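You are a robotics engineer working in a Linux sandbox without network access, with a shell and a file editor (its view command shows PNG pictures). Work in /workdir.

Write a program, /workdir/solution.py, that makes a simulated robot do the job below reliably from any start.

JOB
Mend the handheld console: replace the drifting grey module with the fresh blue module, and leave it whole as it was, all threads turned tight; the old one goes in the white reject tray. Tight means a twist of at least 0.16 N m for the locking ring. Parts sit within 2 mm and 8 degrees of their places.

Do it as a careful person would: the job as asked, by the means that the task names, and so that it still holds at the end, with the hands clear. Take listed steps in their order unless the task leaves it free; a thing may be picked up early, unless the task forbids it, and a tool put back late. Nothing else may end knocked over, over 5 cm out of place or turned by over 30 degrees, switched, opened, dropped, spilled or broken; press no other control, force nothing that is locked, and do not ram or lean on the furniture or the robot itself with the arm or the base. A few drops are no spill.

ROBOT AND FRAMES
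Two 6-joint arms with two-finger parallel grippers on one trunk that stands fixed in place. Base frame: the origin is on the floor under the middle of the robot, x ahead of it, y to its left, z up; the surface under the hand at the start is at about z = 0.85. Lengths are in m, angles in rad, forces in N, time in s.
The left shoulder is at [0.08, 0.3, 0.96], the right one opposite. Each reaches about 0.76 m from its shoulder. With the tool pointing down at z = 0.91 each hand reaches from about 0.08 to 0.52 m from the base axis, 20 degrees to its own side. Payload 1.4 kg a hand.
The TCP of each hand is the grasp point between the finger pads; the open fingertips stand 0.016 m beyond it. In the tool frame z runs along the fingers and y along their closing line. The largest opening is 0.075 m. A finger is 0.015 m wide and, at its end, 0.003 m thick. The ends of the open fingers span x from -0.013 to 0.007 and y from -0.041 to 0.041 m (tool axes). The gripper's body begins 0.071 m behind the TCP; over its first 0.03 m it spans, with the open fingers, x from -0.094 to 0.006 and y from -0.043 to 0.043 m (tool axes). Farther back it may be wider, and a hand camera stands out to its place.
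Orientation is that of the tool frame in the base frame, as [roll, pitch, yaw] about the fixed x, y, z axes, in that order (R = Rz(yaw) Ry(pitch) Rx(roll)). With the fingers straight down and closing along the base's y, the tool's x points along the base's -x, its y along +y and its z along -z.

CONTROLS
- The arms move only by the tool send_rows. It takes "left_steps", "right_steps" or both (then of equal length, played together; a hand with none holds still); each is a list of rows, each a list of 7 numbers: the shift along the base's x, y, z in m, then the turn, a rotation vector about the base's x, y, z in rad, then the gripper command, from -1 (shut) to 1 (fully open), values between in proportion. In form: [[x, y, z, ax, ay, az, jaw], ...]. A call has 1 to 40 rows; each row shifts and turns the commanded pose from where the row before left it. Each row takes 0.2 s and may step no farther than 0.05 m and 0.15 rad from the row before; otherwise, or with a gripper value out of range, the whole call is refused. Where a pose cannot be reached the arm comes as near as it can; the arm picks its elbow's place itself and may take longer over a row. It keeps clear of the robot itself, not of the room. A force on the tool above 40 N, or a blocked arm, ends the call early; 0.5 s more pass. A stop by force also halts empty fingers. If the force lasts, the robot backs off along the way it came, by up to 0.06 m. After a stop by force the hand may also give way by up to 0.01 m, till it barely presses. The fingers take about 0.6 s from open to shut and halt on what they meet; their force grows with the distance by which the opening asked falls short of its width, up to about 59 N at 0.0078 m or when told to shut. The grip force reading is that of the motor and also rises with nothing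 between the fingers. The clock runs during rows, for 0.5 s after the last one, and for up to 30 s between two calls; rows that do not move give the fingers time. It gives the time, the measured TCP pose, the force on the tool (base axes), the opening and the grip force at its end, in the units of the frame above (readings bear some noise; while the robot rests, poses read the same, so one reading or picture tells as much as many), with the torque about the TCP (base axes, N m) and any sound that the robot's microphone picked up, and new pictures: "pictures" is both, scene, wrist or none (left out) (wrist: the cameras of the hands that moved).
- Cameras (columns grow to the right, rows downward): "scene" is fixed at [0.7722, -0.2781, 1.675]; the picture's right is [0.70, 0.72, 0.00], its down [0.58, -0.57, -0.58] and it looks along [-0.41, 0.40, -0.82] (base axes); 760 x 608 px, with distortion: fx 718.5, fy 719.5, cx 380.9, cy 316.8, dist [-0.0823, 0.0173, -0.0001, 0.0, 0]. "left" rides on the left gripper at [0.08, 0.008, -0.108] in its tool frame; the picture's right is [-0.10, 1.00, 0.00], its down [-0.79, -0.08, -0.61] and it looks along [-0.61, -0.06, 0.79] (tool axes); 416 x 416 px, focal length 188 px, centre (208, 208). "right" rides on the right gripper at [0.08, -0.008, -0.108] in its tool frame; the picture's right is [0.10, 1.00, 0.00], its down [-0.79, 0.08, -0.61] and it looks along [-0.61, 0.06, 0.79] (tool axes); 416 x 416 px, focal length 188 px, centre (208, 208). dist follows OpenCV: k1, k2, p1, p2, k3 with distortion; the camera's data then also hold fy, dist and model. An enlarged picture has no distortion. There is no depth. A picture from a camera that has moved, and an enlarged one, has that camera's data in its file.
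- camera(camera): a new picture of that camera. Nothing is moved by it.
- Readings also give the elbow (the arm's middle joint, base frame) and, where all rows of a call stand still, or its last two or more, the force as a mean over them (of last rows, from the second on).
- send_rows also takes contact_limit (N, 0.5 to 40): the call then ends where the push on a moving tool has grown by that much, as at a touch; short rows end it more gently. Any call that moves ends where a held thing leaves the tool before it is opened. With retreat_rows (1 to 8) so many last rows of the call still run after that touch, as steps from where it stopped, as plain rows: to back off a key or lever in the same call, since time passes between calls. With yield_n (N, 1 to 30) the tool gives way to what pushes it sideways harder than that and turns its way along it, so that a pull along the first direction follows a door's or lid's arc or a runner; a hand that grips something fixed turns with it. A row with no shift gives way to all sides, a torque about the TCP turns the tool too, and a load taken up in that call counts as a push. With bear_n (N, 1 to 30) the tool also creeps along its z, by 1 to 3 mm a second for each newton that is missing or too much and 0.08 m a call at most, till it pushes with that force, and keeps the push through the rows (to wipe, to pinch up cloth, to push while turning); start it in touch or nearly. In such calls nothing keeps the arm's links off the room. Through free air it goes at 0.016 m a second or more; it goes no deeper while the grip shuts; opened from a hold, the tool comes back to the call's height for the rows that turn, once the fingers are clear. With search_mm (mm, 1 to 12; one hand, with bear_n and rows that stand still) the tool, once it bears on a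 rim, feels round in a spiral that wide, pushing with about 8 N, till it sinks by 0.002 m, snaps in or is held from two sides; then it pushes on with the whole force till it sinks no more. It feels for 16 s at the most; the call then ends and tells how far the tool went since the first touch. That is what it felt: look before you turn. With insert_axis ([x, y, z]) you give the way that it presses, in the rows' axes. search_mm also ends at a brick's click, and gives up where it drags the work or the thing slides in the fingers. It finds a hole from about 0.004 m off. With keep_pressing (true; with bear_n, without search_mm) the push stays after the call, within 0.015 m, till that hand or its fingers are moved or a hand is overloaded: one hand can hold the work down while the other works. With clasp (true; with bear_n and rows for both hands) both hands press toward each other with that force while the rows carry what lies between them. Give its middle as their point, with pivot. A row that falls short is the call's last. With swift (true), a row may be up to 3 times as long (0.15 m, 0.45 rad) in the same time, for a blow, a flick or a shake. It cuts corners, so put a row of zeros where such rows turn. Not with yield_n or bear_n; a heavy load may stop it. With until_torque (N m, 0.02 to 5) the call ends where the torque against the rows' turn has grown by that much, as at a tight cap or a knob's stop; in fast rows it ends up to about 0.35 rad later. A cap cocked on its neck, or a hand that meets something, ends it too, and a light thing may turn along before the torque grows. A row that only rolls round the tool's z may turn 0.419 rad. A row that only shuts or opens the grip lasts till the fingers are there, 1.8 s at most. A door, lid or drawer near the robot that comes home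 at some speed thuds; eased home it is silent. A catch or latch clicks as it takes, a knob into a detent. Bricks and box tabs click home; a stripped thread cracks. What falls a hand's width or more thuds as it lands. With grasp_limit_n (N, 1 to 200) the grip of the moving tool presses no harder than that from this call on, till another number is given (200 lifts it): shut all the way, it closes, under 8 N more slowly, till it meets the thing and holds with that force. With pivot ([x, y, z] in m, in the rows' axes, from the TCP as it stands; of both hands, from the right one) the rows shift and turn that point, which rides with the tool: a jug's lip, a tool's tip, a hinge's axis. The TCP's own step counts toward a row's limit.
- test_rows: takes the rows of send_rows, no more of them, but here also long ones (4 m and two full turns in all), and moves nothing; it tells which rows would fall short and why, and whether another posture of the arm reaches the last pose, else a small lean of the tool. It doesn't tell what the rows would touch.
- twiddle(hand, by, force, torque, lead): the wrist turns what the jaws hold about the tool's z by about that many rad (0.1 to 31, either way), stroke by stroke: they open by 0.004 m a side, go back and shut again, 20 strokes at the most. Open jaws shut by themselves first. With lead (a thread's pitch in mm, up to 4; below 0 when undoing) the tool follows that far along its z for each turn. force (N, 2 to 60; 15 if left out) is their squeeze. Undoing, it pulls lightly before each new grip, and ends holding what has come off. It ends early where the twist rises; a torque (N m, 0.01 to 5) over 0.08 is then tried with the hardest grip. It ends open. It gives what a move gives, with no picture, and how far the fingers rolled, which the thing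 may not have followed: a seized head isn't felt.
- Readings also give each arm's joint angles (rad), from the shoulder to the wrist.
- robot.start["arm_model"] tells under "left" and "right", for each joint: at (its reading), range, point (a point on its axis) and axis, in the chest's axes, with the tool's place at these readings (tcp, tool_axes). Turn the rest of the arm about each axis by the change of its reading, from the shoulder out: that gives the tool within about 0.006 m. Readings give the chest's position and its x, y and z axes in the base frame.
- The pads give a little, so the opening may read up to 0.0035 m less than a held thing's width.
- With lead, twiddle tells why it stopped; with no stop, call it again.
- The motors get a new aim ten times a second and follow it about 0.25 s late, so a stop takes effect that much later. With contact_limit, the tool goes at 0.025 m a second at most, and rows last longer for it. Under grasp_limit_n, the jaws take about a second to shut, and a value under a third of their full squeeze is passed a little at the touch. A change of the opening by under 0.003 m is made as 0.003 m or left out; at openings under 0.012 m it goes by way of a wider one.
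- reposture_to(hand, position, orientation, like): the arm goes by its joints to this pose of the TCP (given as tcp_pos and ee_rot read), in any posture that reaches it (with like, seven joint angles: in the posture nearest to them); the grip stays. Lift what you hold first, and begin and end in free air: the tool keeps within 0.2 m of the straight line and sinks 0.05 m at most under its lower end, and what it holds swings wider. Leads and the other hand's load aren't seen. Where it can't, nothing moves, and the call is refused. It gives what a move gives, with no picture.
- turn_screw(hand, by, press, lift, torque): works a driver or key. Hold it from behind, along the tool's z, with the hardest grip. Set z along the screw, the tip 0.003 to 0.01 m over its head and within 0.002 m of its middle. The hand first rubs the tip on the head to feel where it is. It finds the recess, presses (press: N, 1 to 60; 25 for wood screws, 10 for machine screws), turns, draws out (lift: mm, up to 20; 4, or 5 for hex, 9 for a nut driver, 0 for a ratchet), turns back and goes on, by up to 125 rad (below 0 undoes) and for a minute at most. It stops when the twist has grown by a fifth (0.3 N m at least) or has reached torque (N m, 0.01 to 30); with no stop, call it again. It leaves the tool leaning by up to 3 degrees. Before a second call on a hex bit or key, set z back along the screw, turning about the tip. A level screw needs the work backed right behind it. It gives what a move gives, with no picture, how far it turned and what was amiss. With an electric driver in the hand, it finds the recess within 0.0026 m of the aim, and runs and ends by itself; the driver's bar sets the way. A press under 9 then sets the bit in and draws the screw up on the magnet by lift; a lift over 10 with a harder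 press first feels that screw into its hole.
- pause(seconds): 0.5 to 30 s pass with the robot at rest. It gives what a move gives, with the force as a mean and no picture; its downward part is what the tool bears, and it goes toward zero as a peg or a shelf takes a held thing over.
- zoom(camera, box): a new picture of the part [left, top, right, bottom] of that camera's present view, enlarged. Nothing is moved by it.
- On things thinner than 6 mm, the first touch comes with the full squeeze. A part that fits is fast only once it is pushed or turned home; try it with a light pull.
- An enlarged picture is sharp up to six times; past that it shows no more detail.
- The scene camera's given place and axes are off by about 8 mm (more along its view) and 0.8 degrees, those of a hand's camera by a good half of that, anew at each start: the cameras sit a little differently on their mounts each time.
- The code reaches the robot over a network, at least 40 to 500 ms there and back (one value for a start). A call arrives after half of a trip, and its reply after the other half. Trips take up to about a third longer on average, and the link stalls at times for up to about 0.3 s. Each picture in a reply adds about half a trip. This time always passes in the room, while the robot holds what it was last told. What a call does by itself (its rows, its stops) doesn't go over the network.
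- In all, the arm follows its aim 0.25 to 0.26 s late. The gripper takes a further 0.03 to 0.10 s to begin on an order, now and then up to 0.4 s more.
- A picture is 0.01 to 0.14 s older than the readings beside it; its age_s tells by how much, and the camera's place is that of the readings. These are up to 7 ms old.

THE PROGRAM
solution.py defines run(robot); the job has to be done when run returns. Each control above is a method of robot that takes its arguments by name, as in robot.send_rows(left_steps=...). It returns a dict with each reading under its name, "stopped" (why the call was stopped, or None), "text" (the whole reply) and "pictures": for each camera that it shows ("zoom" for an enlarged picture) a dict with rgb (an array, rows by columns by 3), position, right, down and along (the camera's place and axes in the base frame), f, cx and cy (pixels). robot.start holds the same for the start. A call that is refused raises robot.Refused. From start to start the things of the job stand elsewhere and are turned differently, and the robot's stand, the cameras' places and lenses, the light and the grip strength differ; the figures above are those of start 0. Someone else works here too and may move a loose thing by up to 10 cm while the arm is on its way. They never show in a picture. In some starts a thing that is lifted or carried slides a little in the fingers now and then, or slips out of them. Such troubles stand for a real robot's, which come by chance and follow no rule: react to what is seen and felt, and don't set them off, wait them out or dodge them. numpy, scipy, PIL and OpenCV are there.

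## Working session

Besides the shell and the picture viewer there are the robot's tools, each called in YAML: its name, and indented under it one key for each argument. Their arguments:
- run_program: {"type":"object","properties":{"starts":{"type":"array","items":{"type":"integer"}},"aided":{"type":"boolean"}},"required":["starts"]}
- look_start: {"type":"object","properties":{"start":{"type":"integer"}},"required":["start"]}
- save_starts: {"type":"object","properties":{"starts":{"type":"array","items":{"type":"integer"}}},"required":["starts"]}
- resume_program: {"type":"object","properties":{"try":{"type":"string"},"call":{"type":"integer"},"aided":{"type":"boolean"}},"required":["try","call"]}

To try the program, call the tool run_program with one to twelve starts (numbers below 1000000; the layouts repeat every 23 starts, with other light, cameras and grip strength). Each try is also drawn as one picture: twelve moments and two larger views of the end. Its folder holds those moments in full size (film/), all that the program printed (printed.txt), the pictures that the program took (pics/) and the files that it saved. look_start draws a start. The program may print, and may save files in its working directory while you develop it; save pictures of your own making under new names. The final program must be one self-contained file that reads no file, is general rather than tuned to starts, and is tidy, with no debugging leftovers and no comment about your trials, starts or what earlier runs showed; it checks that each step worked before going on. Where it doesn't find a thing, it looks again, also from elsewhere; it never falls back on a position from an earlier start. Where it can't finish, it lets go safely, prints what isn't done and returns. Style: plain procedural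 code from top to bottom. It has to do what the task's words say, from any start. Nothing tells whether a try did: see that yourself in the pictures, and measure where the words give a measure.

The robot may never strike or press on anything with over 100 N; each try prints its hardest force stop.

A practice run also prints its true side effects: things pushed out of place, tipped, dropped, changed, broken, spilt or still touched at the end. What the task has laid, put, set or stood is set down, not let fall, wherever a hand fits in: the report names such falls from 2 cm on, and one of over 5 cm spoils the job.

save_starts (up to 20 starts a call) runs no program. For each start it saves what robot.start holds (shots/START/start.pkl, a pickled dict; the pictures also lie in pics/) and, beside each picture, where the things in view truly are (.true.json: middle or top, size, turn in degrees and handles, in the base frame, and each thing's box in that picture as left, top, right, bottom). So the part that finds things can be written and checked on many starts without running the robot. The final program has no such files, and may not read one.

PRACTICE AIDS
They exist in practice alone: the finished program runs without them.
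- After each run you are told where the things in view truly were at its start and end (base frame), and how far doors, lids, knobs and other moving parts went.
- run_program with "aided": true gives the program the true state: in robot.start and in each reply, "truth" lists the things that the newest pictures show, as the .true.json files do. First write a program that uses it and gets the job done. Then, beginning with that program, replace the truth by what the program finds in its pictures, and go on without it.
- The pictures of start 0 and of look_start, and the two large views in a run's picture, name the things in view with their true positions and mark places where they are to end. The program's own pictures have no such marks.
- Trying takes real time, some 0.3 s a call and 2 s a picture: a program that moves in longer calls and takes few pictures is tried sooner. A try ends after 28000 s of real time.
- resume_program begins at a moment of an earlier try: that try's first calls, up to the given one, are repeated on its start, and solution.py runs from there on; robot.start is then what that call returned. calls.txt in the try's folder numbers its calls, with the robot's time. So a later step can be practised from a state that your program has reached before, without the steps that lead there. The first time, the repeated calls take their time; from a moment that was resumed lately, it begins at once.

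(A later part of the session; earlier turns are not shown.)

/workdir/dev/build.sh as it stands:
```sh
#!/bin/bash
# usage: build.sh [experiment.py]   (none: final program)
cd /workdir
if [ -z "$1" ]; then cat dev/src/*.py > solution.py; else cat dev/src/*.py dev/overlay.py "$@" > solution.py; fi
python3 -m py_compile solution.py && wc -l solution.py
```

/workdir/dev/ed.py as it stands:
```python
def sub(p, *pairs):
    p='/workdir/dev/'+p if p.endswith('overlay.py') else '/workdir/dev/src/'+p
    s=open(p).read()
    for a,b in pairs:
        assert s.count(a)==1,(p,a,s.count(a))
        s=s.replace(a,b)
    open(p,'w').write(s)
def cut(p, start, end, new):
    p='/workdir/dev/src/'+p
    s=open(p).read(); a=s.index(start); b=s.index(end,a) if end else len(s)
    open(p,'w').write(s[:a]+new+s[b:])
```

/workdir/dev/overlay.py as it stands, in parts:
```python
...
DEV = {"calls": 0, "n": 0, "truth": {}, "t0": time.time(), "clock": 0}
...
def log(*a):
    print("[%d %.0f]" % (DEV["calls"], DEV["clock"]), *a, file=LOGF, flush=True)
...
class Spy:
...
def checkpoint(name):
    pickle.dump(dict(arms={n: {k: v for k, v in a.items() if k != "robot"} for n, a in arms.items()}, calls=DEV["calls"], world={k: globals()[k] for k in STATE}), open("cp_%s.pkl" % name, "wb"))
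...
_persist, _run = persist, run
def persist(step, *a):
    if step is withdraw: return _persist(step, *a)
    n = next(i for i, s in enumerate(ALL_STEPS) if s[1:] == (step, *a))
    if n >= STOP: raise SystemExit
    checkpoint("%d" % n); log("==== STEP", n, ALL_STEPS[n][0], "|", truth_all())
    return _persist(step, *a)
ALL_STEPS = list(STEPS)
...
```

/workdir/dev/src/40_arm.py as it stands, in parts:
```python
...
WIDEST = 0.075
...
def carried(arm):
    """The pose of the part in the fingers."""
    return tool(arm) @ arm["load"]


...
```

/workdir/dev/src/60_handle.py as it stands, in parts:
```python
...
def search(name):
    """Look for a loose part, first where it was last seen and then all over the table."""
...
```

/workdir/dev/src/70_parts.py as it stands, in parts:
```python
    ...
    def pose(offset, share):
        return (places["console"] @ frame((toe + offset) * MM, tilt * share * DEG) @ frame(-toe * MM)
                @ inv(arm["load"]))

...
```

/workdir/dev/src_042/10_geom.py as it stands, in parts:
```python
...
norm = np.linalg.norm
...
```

```bash
cd /workdir
cp -r dev/src dev/src_048
cat > dev/drop.py <<'E'
# ======== forced drops ========
import random
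DROPS = {}      # step -> share of the first carry (None: random)
_carry = carry
def carry(arm, pose):
    step = DEV.get("step")
    if step in DROPS and (step < 6 or norm(pose[:2, 3] - carried(arm)[:2, 3]) > 0.02):
        share = DROPS.pop(step)
        DEV["drop"] = (RNG.random() if share is None else share, arm)
    return _carry(arm, pose)
_getattr = Spy.__getattr__
def spy_attr(self, name):
    call = _getattr(self, name)
    if name != "send_rows": return call
    def dropping(**kw):
        key = list(kw)[0]
        if not DEV.get("drop") or key != DEV["drop"][1]["name"] + "_steps": return call(**kw)
        share, arm = DEV.pop("drop")
        rows = [list(r) for r in kw[key]]
        k = min(int(share * len(rows)), len(rows) - 1)
        rows = (rows + [[0.0] * 7] * 3)[:k + 3]
        for r in rows[k:]: r[6] = float(min(1, 2 * (max(arm["width"], 0.02) + 0.012) / WIDEST - 1))
        call(**{key: rows})
        r = call(**{key: [[0.0] * 6 + [-1.0]] * 2, "pictures": "scene"})
        log("FORCED DROP", arm["holds"], "row", k, "of", len(kw[key]), [(t["name"], t["centre"], t["yaw"], t["tilt"]) for t in r["truth"] if t["name"].endswith(arm["holds"]) and not t["name"].startswith("new")])
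        DEV["troubles"].append(str([(arm["holds"], round(share, 2), [round(1e3 * v) for v in t["centre"]], t["tilt"]) for t in r["truth"] if t["name"].endswith(arm["holds"]) and not t["name"].startswith("new")]))
        r["stopped"] = "dropped"
        return r
    return dropping
Spy.__getattr__ = spy_attr
_run2 = run
def run(robot):
    global RNG
    RNG = random.Random(int(robot.start["pictures"]["scene"]["rgb"].sum()) + SEED)
    _run2(robot)
SEED = 0
E
python3 - <<'E'
import sys; sys.path.insert(0,'/workdir/dev')
from ed import *
sub('overlay.py',('''    checkpoint("%d" % n); log(''','''    DEV["step"] = n; checkpoint("%d" % n); log('''),
('''    if step is withdraw: return _persist(step, *a)''','''    if not any(s[1] is step for s in ALL_STEPS): return _persist(step, *a)'''))
E
cat > dev/z1.py <<'E'
DROPS = {1: None, 2: None, 3: None, 4: None}
STOP = 5
E
dev/build.sh dev/drop.py dev/z1.py
```

```text
1613 solution.py
```

run_program:
  starts: [0,1,3,5,9,13]
  aided: true

```text
start 0: the program ran to its end; ended at 272 s after 132 calls; force stops 0; side effects: none; picture: runs/049_start0/film.png
truly, at the start (base frame, m): fresh blue module middle [0.521, 0.292, 0.861], turned 77.0 degrees; console grip cover middle [0.42, 0.111, 0.874], turned -90.0 degrees; console thumb cap middle [0.432, 0.111, 0.887], turned -90.0 degrees; white reject tray top [0.41, -0.185, 0.854], turned -90.0 degrees; spares tray middle [0.41, 0.225, 0.853], turned -90.0 degrees; white reject tray middle [0.41, -0.185, 0.853], turned -90.0 degrees; rubber stamp middle [0.615, 0.335, 0.889], turned -90.0 degrees; board brush middle [0.595, -0.2, 0.867], turned -10.0 degrees; repair ticket middle [0.587, 0.45, 0.85], turned -90.0 degrees; sponge middle [0.6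, 0.17, 0.866]; handheld console middle [0.42, 0.02, 0.873], turned -90.0 degrees; ink pad middle [0.7, 0.445, 0.858], turned -90.0 degrees; flux-stained main board middle [0.613, -0.05, 0.854], turned -90.0 degrees; scrap tray middle [0.72, 0.25, 0.867], turned -90.0 degrees; worn joystick module middle [0.723, 0.272, 0.863], turned -90.0 degrees; new joystick module middle [0.696, 0.16, 0.863], turned -90.0 degrees
truly, at the end (base frame, m): fresh blue module middle [0.521, 0.292, 0.861], turned 77.0 degrees; locking ring middle [0.344, 0.315, 0.858], turned -34.0 degrees; console grip cover middle [0.423, 0.392, 0.86], turned -108.0 degrees; console thumb cap middle [0.376, 0.346, 0.86], turned -33.0 degrees; drifting grey module middle [0.333, 0.002, 0.861], turned -90.0 degrees; white reject tray top [0.41, -0.185, 0.854], turned -90.0 degrees; spares tray middle [0.41, 0.225, 0.853], turned -90.0 degrees; white reject tray middle [0.41, -0.185, 0.853], turned -90.0 degrees; rubber stamp middle [0.615, 0.335, 0.889], turned -90.0 degrees; board brush middle [0.595, -0.2, 0.867], turned -10.0 degrees; repair ticket middle [0.587, 0.45, 0.85], turned -90.0 degrees; sponge middle [0.6, 0.17, 0.866]; handheld console middle [0.42, 0.02, 0.873], turned -90.0 degrees; ink pad middle [0.7, 0.445, 0.858], turned -90.0 degrees; scrap tray middle [0.72, 0.25, 0.867], turned -90.0 degrees; worn joystick module middle [0.723, 0.272, 0.863], turned -90.0 degrees
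clock 272 calls 132 cpu 16 ["[('thumb cap', 0.12, [431, 117, 890], 44)]", 'dropped@44', "[('grip cover', 0.61, [423, 392, 860], 0)]", 'dropped@57', "[('locking ring', 0.8, [344, 315, 858], 0)]", 'dropped@102', "[('grey module', 0.68, [333, 2, 861], 0)]", 'dropped@127']

start 1: the program ran to its end; ended at 378 s after 160 calls; force stops 0; side effects: none; picture: runs/049_start1/film.png
truly, at the start (base frame, m): fresh blue module middle [0.372, 0.084, 0.861], turned 9.0 degrees; console grip cover middle [0.47, 0.111, 0.874], turned -90.0 degrees; console thumb cap middle [0.482, 0.111, 0.887], turned -90.0 degrees; white reject tray top [0.46, -0.185, 0.854], turned -90.0 degrees; spares tray middle [0.46, 0.225, 0.853], turned -90.0 degrees; white reject tray middle [0.46, -0.185, 0.853], turned -90.0 degrees; board brush middle [0.645, -0.2, 0.867], turned -10.0 degrees; rubber stamp middle [0.665, 0.335, 0.889], turned -90.0 degrees; repair ticket middle [0.637, 0.45, 0.85], turned -90.0 degrees; sponge middle [0.65, 0.17, 0.866]; handheld console middle [0.47, 0.02, 0.873], turned -90.0 degrees; flux-stained main board middle [0.663, -0.05, 0.854], turned -90.0 degrees; ink pad middle [0.75, 0.445, 0.858], turned -90.0 degrees; scrap tray middle [0.77, 0.25, 0.867], turned -90.0 degrees; new joystick module middle [0.746, 0.16, 0.863], turned -90.0 degrees; worn joystick module middle [0.773, 0.272, 0.863], turned -90.0 degrees
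truly, at the end (base frame, m): fresh blue module middle [0.372, 0.084, 0.861], turned 9.0 degrees; locking ring middle [0.482, 0.111, 0.872], turned -90.0 degrees; console grip cover middle [0.47, 0.112, 0.875], turned -90.0 degrees; console thumb cap middle [0.478, 0.242, 0.862], turned -91.0 degrees; drifting grey module middle [0.482, 0.11, 0.875], turned -90.0 degrees; white reject tray top [0.46, -0.185, 0.854], turned -90.0 degrees; spares tray middle [0.46, 0.225, 0.853], turned -90.0 degrees; white reject tray middle [0.46, -0.185, 0.853], turned -90.0 degrees; rubber stamp middle [0.665, 0.335, 0.889], turned -90.0 degrees; board brush middle [0.645, -0.2, 0.867], turned -10.0 degrees; repair ticket middle [0.637, 0.45, 0.85], turned -90.0 degrees; sponge middle [0.65, 0.17, 0.866]; handheld console middle [0.47, 0.02, 0.873], turned -90.0 degrees; ink pad middle [0.75, 0.445, 0.858], turned -90.0 degrees; flux-stained main board middle [0.663, -0.05, 0.854], turned -90.0 degrees; scrap tray middle [0.77, 0.25, 0.867], turned -90.0 degrees
Stopped because the console was not where it had been. Not done: take off the locking ring; take off the grey module; put the grey module in the reject tray; put on the blue module; put on the locking ring; tighten the locking ring; put on the grip cover; put on the thumb cap
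clock 377 calls 160 cpu 22 ["[('thumb cap', 0.42, [478, 242, 862], 66)]", 'dropped@44', "[('grip cover', 0.15, [470, 111, 875], 0)]", 'dropped@57', 'the console was not where it had been@68', 'the console was not where it had been@81', 'the console was not where it had been@94', 'the console was not where it had been@107', 'the console was not where it had been@120', 'the console was not where it had been@133', 'the console was not where it had been@146', 'the console was not where it had been@159']

start 3: the program ran to its end; ended at 288 s after 140 calls; force stops 0; side effects: none; picture: runs/049_start3/film.png
truly, at the start (base frame, m): fresh blue module middle [0.513, 0.059, 0.861], turned -11.0 degrees; console grip cover middle [0.42, 0.161, 0.874], turned -90.0 degrees; console thumb cap middle [0.432, 0.161, 0.887], turned -90.0 degrees; white reject tray top [0.41, -0.135, 0.854], turned -90.0 degrees; spares tray middle [0.41, 0.275, 0.853], turned -90.0 degrees; white reject tray middle [0.41, -0.135, 0.853], turned -90.0 degrees; sponge middle [0.6, 0.22, 0.866]; rubber stamp middle [0.615, 0.385, 0.889], turned -90.0 degrees; board brush middle [0.595, -0.15, 0.867], turned -10.0 degrees; handheld console middle [0.42, 0.07, 0.873], turned -90.0 degrees; repair ticket middle [0.587, 0.5, 0.85], turned -90.0 degrees; new joystick module middle [0.696, 0.21, 0.863], turned -90.0 degrees; scrap tray middle [0.72, 0.3, 0.867], turned -90.0 degrees; new joystick module middle [0.696, 0.172, 0.863], turned -90.0 degrees; worn joystick module middle [0.723, 0.283, 0.863], turned -50.0 degrees; worn joystick module middle [0.723, 0.322, 0.863], turned -90.0 degrees
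truly, at the end (base frame, m): fresh blue module middle [0.513, 0.059, 0.861], turned -11.0 degrees; locking ring middle [0.36, 0.354, 0.858], turned 56.0 degrees; console grip cover middle [0.422, 0.454, 0.86], turned -82.0 degrees; console thumb cap middle [0.441, 0.367, 0.859], turned -90.0 degrees; drifting grey module middle [0.326, 0.002, 0.861], turned -91.0 degrees; white reject tray top [0.41, -0.135, 0.854], turned -90.0 degrees; spares tray middle [0.41, 0.275, 0.853], turned -90.0 degrees; white reject tray middle [0.41, -0.135, 0.853], turned -90.0 degrees; sponge middle [0.6, 0.22, 0.866]; rubber stamp middle [0.615, 0.385, 0.889], turned -90.0 degrees; handheld console middle [0.419, 0.07, 0.873], turned -90.0 degrees; board brush middle [0.595, -0.15, 0.867], turned -10.0 degrees; repair ticket middle [0.587, 0.5, 0.85], turned -90.0 degrees; new joystick module middle [0.696, 0.21, 0.863], turned -90.0 degrees; scrap tray middle [0.72, 0.3, 0.867], turned -90.0 degrees; worn joystick module middle [0.723, 0.322, 0.863], turned -90.0 degrees
clock 288 calls 140 cpu 15 ["[('thumb cap', 0.93, [441, 367, 859], 0)]", 'dropped@44', "[('grip cover', 0.8, [423, 453, 860], 0)]", 'dropped@57', "[('locking ring', 0.61, [360, 354, 858], 0)]", 'dropped@110', "[('grey module', 0.91, [326, 2, 861], 1)]", 'dropped@135']

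start 5: the program ran to its end; ended at 285 s after 142 calls; force stops 0; side effects: none; picture: runs/049_start5/film.png
truly, at the start (base frame, m): fresh blue module middle [0.453, 0.316, 0.861], turned -101.0 degrees; console grip cover middle [0.42, 0.111, 0.874], turned -90.0 degrees; console thumb cap middle [0.432, 0.111, 0.887], turned -90.0 degrees; white reject tray top [0.41, -0.185, 0.854], turned -90.0 degrees; spares tray middle [0.41, 0.225, 0.853], turned -90.0 degrees; white reject tray middle [0.41, -0.185, 0.853], turned -90.0 degrees; rubber stamp middle [0.615, 0.335, 0.889], turned -90.0 degrees; board brush middle [0.595, -0.2, 0.867], turned -10.0 degrees; sponge middle [0.6, 0.17, 0.866]; handheld console middle [0.42, 0.02, 0.873], turned -90.0 degrees; flux-stained main board middle [0.613, -0.05, 0.854], turned -90.0 degrees; board tray middle [0.655, -0.05, 0.856], turned -90.0 degrees; new joystick module middle [0.696, 0.084, 0.863], turned -90.0 degrees; parts tray middle [0.72, 0.12, 0.861], turned -90.0 degrees; new thumb cap middle [0.742, 0.16, 0.861], turned -90.0 degrees; new thumb cap middle [0.742, 0.122, 0.861], turned -90.0 degrees
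truly, at the end (base frame, m): fresh blue module middle [0.453, 0.316, 0.861], turned -101.0 degrees; locking ring middle [0.385, 0.239, 0.864], turned 67.0 degrees; console grip cover middle [0.462, 0.408, 0.86], turned -90.0 degrees; console thumb cap middle [0.41, 0.325, 0.859], turned -90.0 degrees; drifting grey module middle [0.432, 0.11, 0.876], turned -90.0 degrees; white reject tray top [0.41, -0.185, 0.854], turned -90.0 degrees; spares tray middle [0.41, 0.225, 0.853], turned -90.0 degrees; white reject tray middle [0.41, -0.185, 0.853], turned -90.0 degrees; rubber stamp middle [0.615, 0.335, 0.889], turned -90.0 degrees; board brush middle [0.595, -0.2, 0.867], turned -10.0 degrees; sponge middle [0.6, 0.17, 0.866]; handheld console middle [0.42, 0.02, 0.873], turned -90.0 degrees; flux-stained main board middle [0.613, -0.05, 0.854], turned -90.0 degrees; scrap tray middle [0.72, 0.25, 0.867], turned -90.0 degrees; board tray middle [0.655, -0.05, 0.856], turned -90.0 degrees; parts tray middle [0.72, 0.12, 0.861], turned -90.0 degrees
clock 285 calls 142 cpu 16 ["[('thumb cap', 0.71, [410, 325, 859], 0)]", 'dropped@44', "[('grip cover', 0.9, [421, 427, 860], 0)]", 'dropped@57', "[('locking ring', 0.5, [385, 239, 864], 4)]", 'dropped@113', "[('grey module', 0.22, [432, 110, 876], 0)]", 'dropped@138']

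start 9: the program ran to its end; ended at 344 s after 160 calls; force stops 0; side effects: none; picture: runs/049_start9/film.png
truly, at the start (base frame, m): fresh blue module middle [0.508, 0.242, 0.861], turned 58.0 degrees; console grip cover middle [0.42, 0.061, 0.874], turned -90.0 degrees; console thumb cap middle [0.432, 0.061, 0.887], turned -90.0 degrees; white reject tray top [0.41, -0.235, 0.854], turned -90.0 degrees; white reject tray middle [0.41, -0.235, 0.853], turned -90.0 degrees; spares tray middle [0.41, 0.175, 0.853], turned -90.0 degrees; board brush middle [0.595, -0.25, 0.867], turned -10.0 degrees; repair ticket middle [0.587, 0.4, 0.85], turned -90.0 degrees; rubber stamp middle [0.615, 0.285, 0.889], turned -90.0 degrees; handheld console middle [0.42, -0.03, 0.873], turned -90.0 degrees; sponge middle [0.6, 0.12, 0.866]; flux-stained main board middle [0.613, -0.1, 0.854], turned -90.0 degrees; ink pad middle [0.7, 0.395, 0.858], turned -90.0 degrees; board tray middle [0.655, -0.1, 0.856], turned -90.0 degrees; scrap tray middle [0.72, 0.2, 0.867], turned -90.0 degrees; new joystick module middle [0.696, 0.11, 0.863], turned -90.0 degrees
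truly, at the end (base frame, m): fresh blue module middle [0.508, 0.242, 0.861], turned 58.0 degrees; locking ring middle [0.432, 0.061, 0.872], turned -90.0 degrees; console grip cover middle [0.418, 0.087, 0.876], turned -96.0 degrees; console thumb cap middle [0.445, 0.265, 0.859], turned -90.0 degrees; drifting grey module middle [0.432, 0.06, 0.875], turned -90.0 degrees; white reject tray top [0.41, -0.235, 0.854], turned -90.0 degrees; white reject tray middle [0.41, -0.235, 0.853], turned -90.0 degrees; spares tray middle [0.41, 0.175, 0.853], turned -90.0 degrees; board brush middle [0.595, -0.25, 0.867], turned -10.0 degrees; repair ticket middle [0.587, 0.4, 0.85], turned -90.0 degrees; rubber stamp middle [0.615, 0.285, 0.889], turned -90.0 degrees; handheld console middle [0.42, -0.03, 0.873], turned -90.0 degrees; sponge middle [0.6, 0.12, 0.866]; flux-stained main board middle [0.613, -0.1, 0.854], turned -90.0 degrees; ink pad middle [0.7, 0.395, 0.858], turned -90.0 degrees; board tray middle [0.655, -0.1, 0.856], turned -90.0 degrees
Stopped because the console was not where it had been. Not done: take off the locking ring; take off the grey module; put the grey module in the reject tray; put on the blue module; put on the locking ring; tighten the locking ring; put on the grip cover; put on the thumb cap
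clock 344 calls 160 cpu 22 ["[('thumb cap', 0.91, [445, 265, 859], 0)]", 'dropped@44', "[('grip cover', 0.2, [418, 87, 876], 44)]", 'dropped@57', 'the console was not where it had been@68', 'the console was not where it had been@81', 'the console was not where it had been@94', 'the console was not where it had been@107', 'the console was not where it had been@120', 'the console was not where it had been@133', 'the console was not where it had been@146', 'the console was not where it had been@159']

start 13: the program ran to its end; ended at 307 s after 138 calls; force stops 0; side effects: handheld worn on the floor; handheld worn was dropped, not set down; picture: runs/049_start13/film.png
truly, at the start (base frame, m): fresh blue module middle [0.379, 0.277, 0.861], turned 89.0 degrees; console grip cover middle [0.47, 0.161, 0.874], turned -90.0 degrees; console thumb cap middle [0.482, 0.161, 0.887], turned -90.0 degrees; white reject tray top [0.46, -0.135, 0.854], turned -90.0 degrees; spares tray middle [0.46, 0.275, 0.853], turned -90.0 degrees; white reject tray middle [0.46, -0.135, 0.853], turned -90.0 degrees; handheld console middle [0.47, 0.07, 0.873], turned -90.0 degrees; sponge middle [0.65, 0.22, 0.866]; rubber stamp middle [0.665, 0.385, 0.889], turned -90.0 degrees; board brush middle [0.645, -0.15, 0.867], turned -10.0 degrees; repair ticket middle [0.637, 0.5, 0.85], turned -90.0 degrees; new joystick module middle [0.746, 0.21, 0.863], turned -90.0 degrees; new joystick module middle [0.746, 0.172, 0.863], turned -90.0 degrees; scrap tray middle [0.77, 0.3, 0.867], turned -90.0 degrees; new joystick module middle [0.746, 0.134, 0.863], turned -90.0 degrees; ink pad middle [0.75, 0.495, 0.858], turned -90.0 degrees
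truly, at the end (base frame, m): fresh blue module middle [0.379, 0.277, 0.861], turned 89.0 degrees; locking ring middle [0.453, 0.193, 0.869], turned 72.0 degrees; console grip cover middle [0.46, 0.406, 0.86], turned -94.0 degrees; console thumb cap middle [0.536, 0.438, 0.859], turned -97.0 degrees; drifting grey module middle [0.102, 0.381, 0.01], turned 157.0 degrees; white reject tray top [0.46, -0.135, 0.854], turned -90.0 degrees; spares tray middle [0.46, 0.275, 0.853], turned -90.0 degrees; white reject tray middle [0.46, -0.135, 0.853], turned -90.0 degrees; handheld console middle [0.47, 0.071, 0.873], turned -90.0 degrees; sponge middle [0.65, 0.22, 0.866]; rubber stamp middle [0.665, 0.385, 0.889], turned -90.0 degrees; board brush middle [0.645, -0.15, 0.867], turned -10.0 degrees; repair ticket middle [0.637, 0.5, 0.85], turned -90.0 degrees; new joystick module middle [0.746, 0.21, 0.863], turned -90.0 degrees; scrap tray middle [0.77, 0.3, 0.867], turned -90.0 degrees; new joystick module middle [0.746, 0.172, 0.863], turned -90.0 degrees
clock 306 calls 138 cpu 16 ["[('thumb cap', 0.13, [482, 161, 889], 0)]", 'dropped@45', "[('grip cover', 0.57, [460, 406, 860], 0)]", 'dropped@57', "[('locking ring', 0.3, [453, 192, 869], 33)]", 'dropped@110', "[('grey module', 0.4, [102, 381, 10], 103)]", 'dropped@134']
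```

```bash
cd /workdir; cat > /tmp/s2.py <<'E'
import re,glob,numpy as np,collections
Q=collections.defaultdict(list)
for f in sorted(glob.glob('runs/04[3-8]_start*/log.txt')):
    step=0; un=0; tw=[]
    for l in open(f):
        m=re.search(r'==== STEP (\d+)',l)
        if m: step=int(m.group(1))
        if step==3 and 'new_grip' in l: un+=1
        m=re.search(r'swing (-?\d+) twist (-?[\d.]+)',l)
        if step==8 and m and m.group(1)!='35': tw.append(float(m.group(2)))
        m=re.search(r'(rec|fit)#\d+ (\w+) q=([\d.]+)',l)
        if m: last=(m.group(2),float(m.group(3)))
        m=re.search(r'locate (.*) (True|False)',l)
        if m: Q[m.group(1),m.group(2)].append(last[1])
    if tw: print(f.split('/')[1][4:],un,'%.1f'%(len(tw)/11),tw[-3:],'med %.2f'%np.median(tw),end=' | ')
print()
for k,v in sorted(Q.items()): print(k,len(v),np.percentile(v,[0,5,25,50,75,95,100]).round(2))
E
python3 /tmp/s2.py
```

```text
start2 5 4.9 [0.2, 0.29, 0.34] med 0.09 | start4 6 5.0 [0.2, 0.28, 0.36] med 0.09 | start5 6 5.1 [0.27, 0.29, 0.89] med 0.08 | start12 5 5.0 [0.25, 0.33, 0.7] med 0.08 | start6 5 5.0 [0.22, 0.37, 0.64] med 0.10 | start7 6 5.1 [0.22, 0.33, 0.62] med 0.08 | start10 6 5.1 [0.3, 0.32, 0.73] med 0.10 | start11 5 5.0 [0.21, 0.29, 0.39] med 0.09 | start15 5 5.0 [0.24, 0.33, 0.64] med 0.08 | start16 5 5.1 [0.22, 0.36, 0.89] med 0.09 | start17 5 5.1 [0.26, 0.3, 0.72] med 0.08 | start18 6 5.0 [0.26, 0.35, 0.69] med 0.10 | start19 5 5.0 [0.17, 0.27, 0.59] med 0.09 | start0 5 4.9 [0.2, 0.3, 0.35] med 0.09 | start24 5 4.9 [0.18, 0.31, 0.34] med 0.08 | start26 5 5.0 [0.21, 0.37, 0.6] med 0.08 | start27 6 5.0 [0.22, 0.29, 0.36] med 0.10 | start28 6 5.0 [0.22, 0.32, 0.33] med 0.10 | start8 6 5.0 [0.24, 0.32, 0.38] med 0.10 | start29 6 5.1 [0.27, 0.29, 0.8] med 0.08 | start30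 6 5.0 [0.16, 0.29, 0.34] med 0.08 | start31 6 5.0 [0.14, 0.3, 0.35] med 0.08 | start32 5 5.0 [0.24, 0.39, 0.62] med 0.10 | start33 6 5.0 [0.23, 0.35, 0.3] med 0.09 | start34 5 4.9 [0.2, 0.28, 0.37] med 0.10 | start35 6 5.0 [0.18, 0.34, 0.36] med 0.07 | start36 5 5.1 [0.37, 0.64, 0.81] med 0.08 | start37 5 5.0 [0.26, 0.35, 0.6] med 0.09 | start38 5 5.0 [0.28, 0.32, 0.71] med 0.09 | start39 5 5.0 [0.25, 0.33, 0.65] med 0.08 | start40 6 5.0 [0.19, 0.28, 0.33] med 0.08 | 
('blue module', 'False') 2 [0.05 0.05 0.07 0.1  0.12 0.14 0.14]
('blue module', 'True') 92 [0.72 0.87 0.89 0.92 0.94 0.95 0.96]
('grey module', 'False') 2 [0.22 0.22 0.22 0.23 0.24 0.24 0.24]
('grey module', 'True') 135 [0.78 0.88 0.91 0.92 0.93 0.94 0.95]
('grip cover', 'True') 66 [0.93 0.99 1.   1.   1.   1.   1.  ]
('locking ring', 'False') 118 [0.   0.   0.01 0.12 0.21 0.32 0.44]
('locking ring', 'True') 67 [0.79 0.8  0.84 0.86 0.88 0.91 0.94]
('thumb cap', 'False') 1 [0.12 0.12 0.12 0.12 0.12 0.12 0.12]
('thumb cap', 'True') 67 [0.63 0.92 0.98 1.   1.   1.   1.  ]
```

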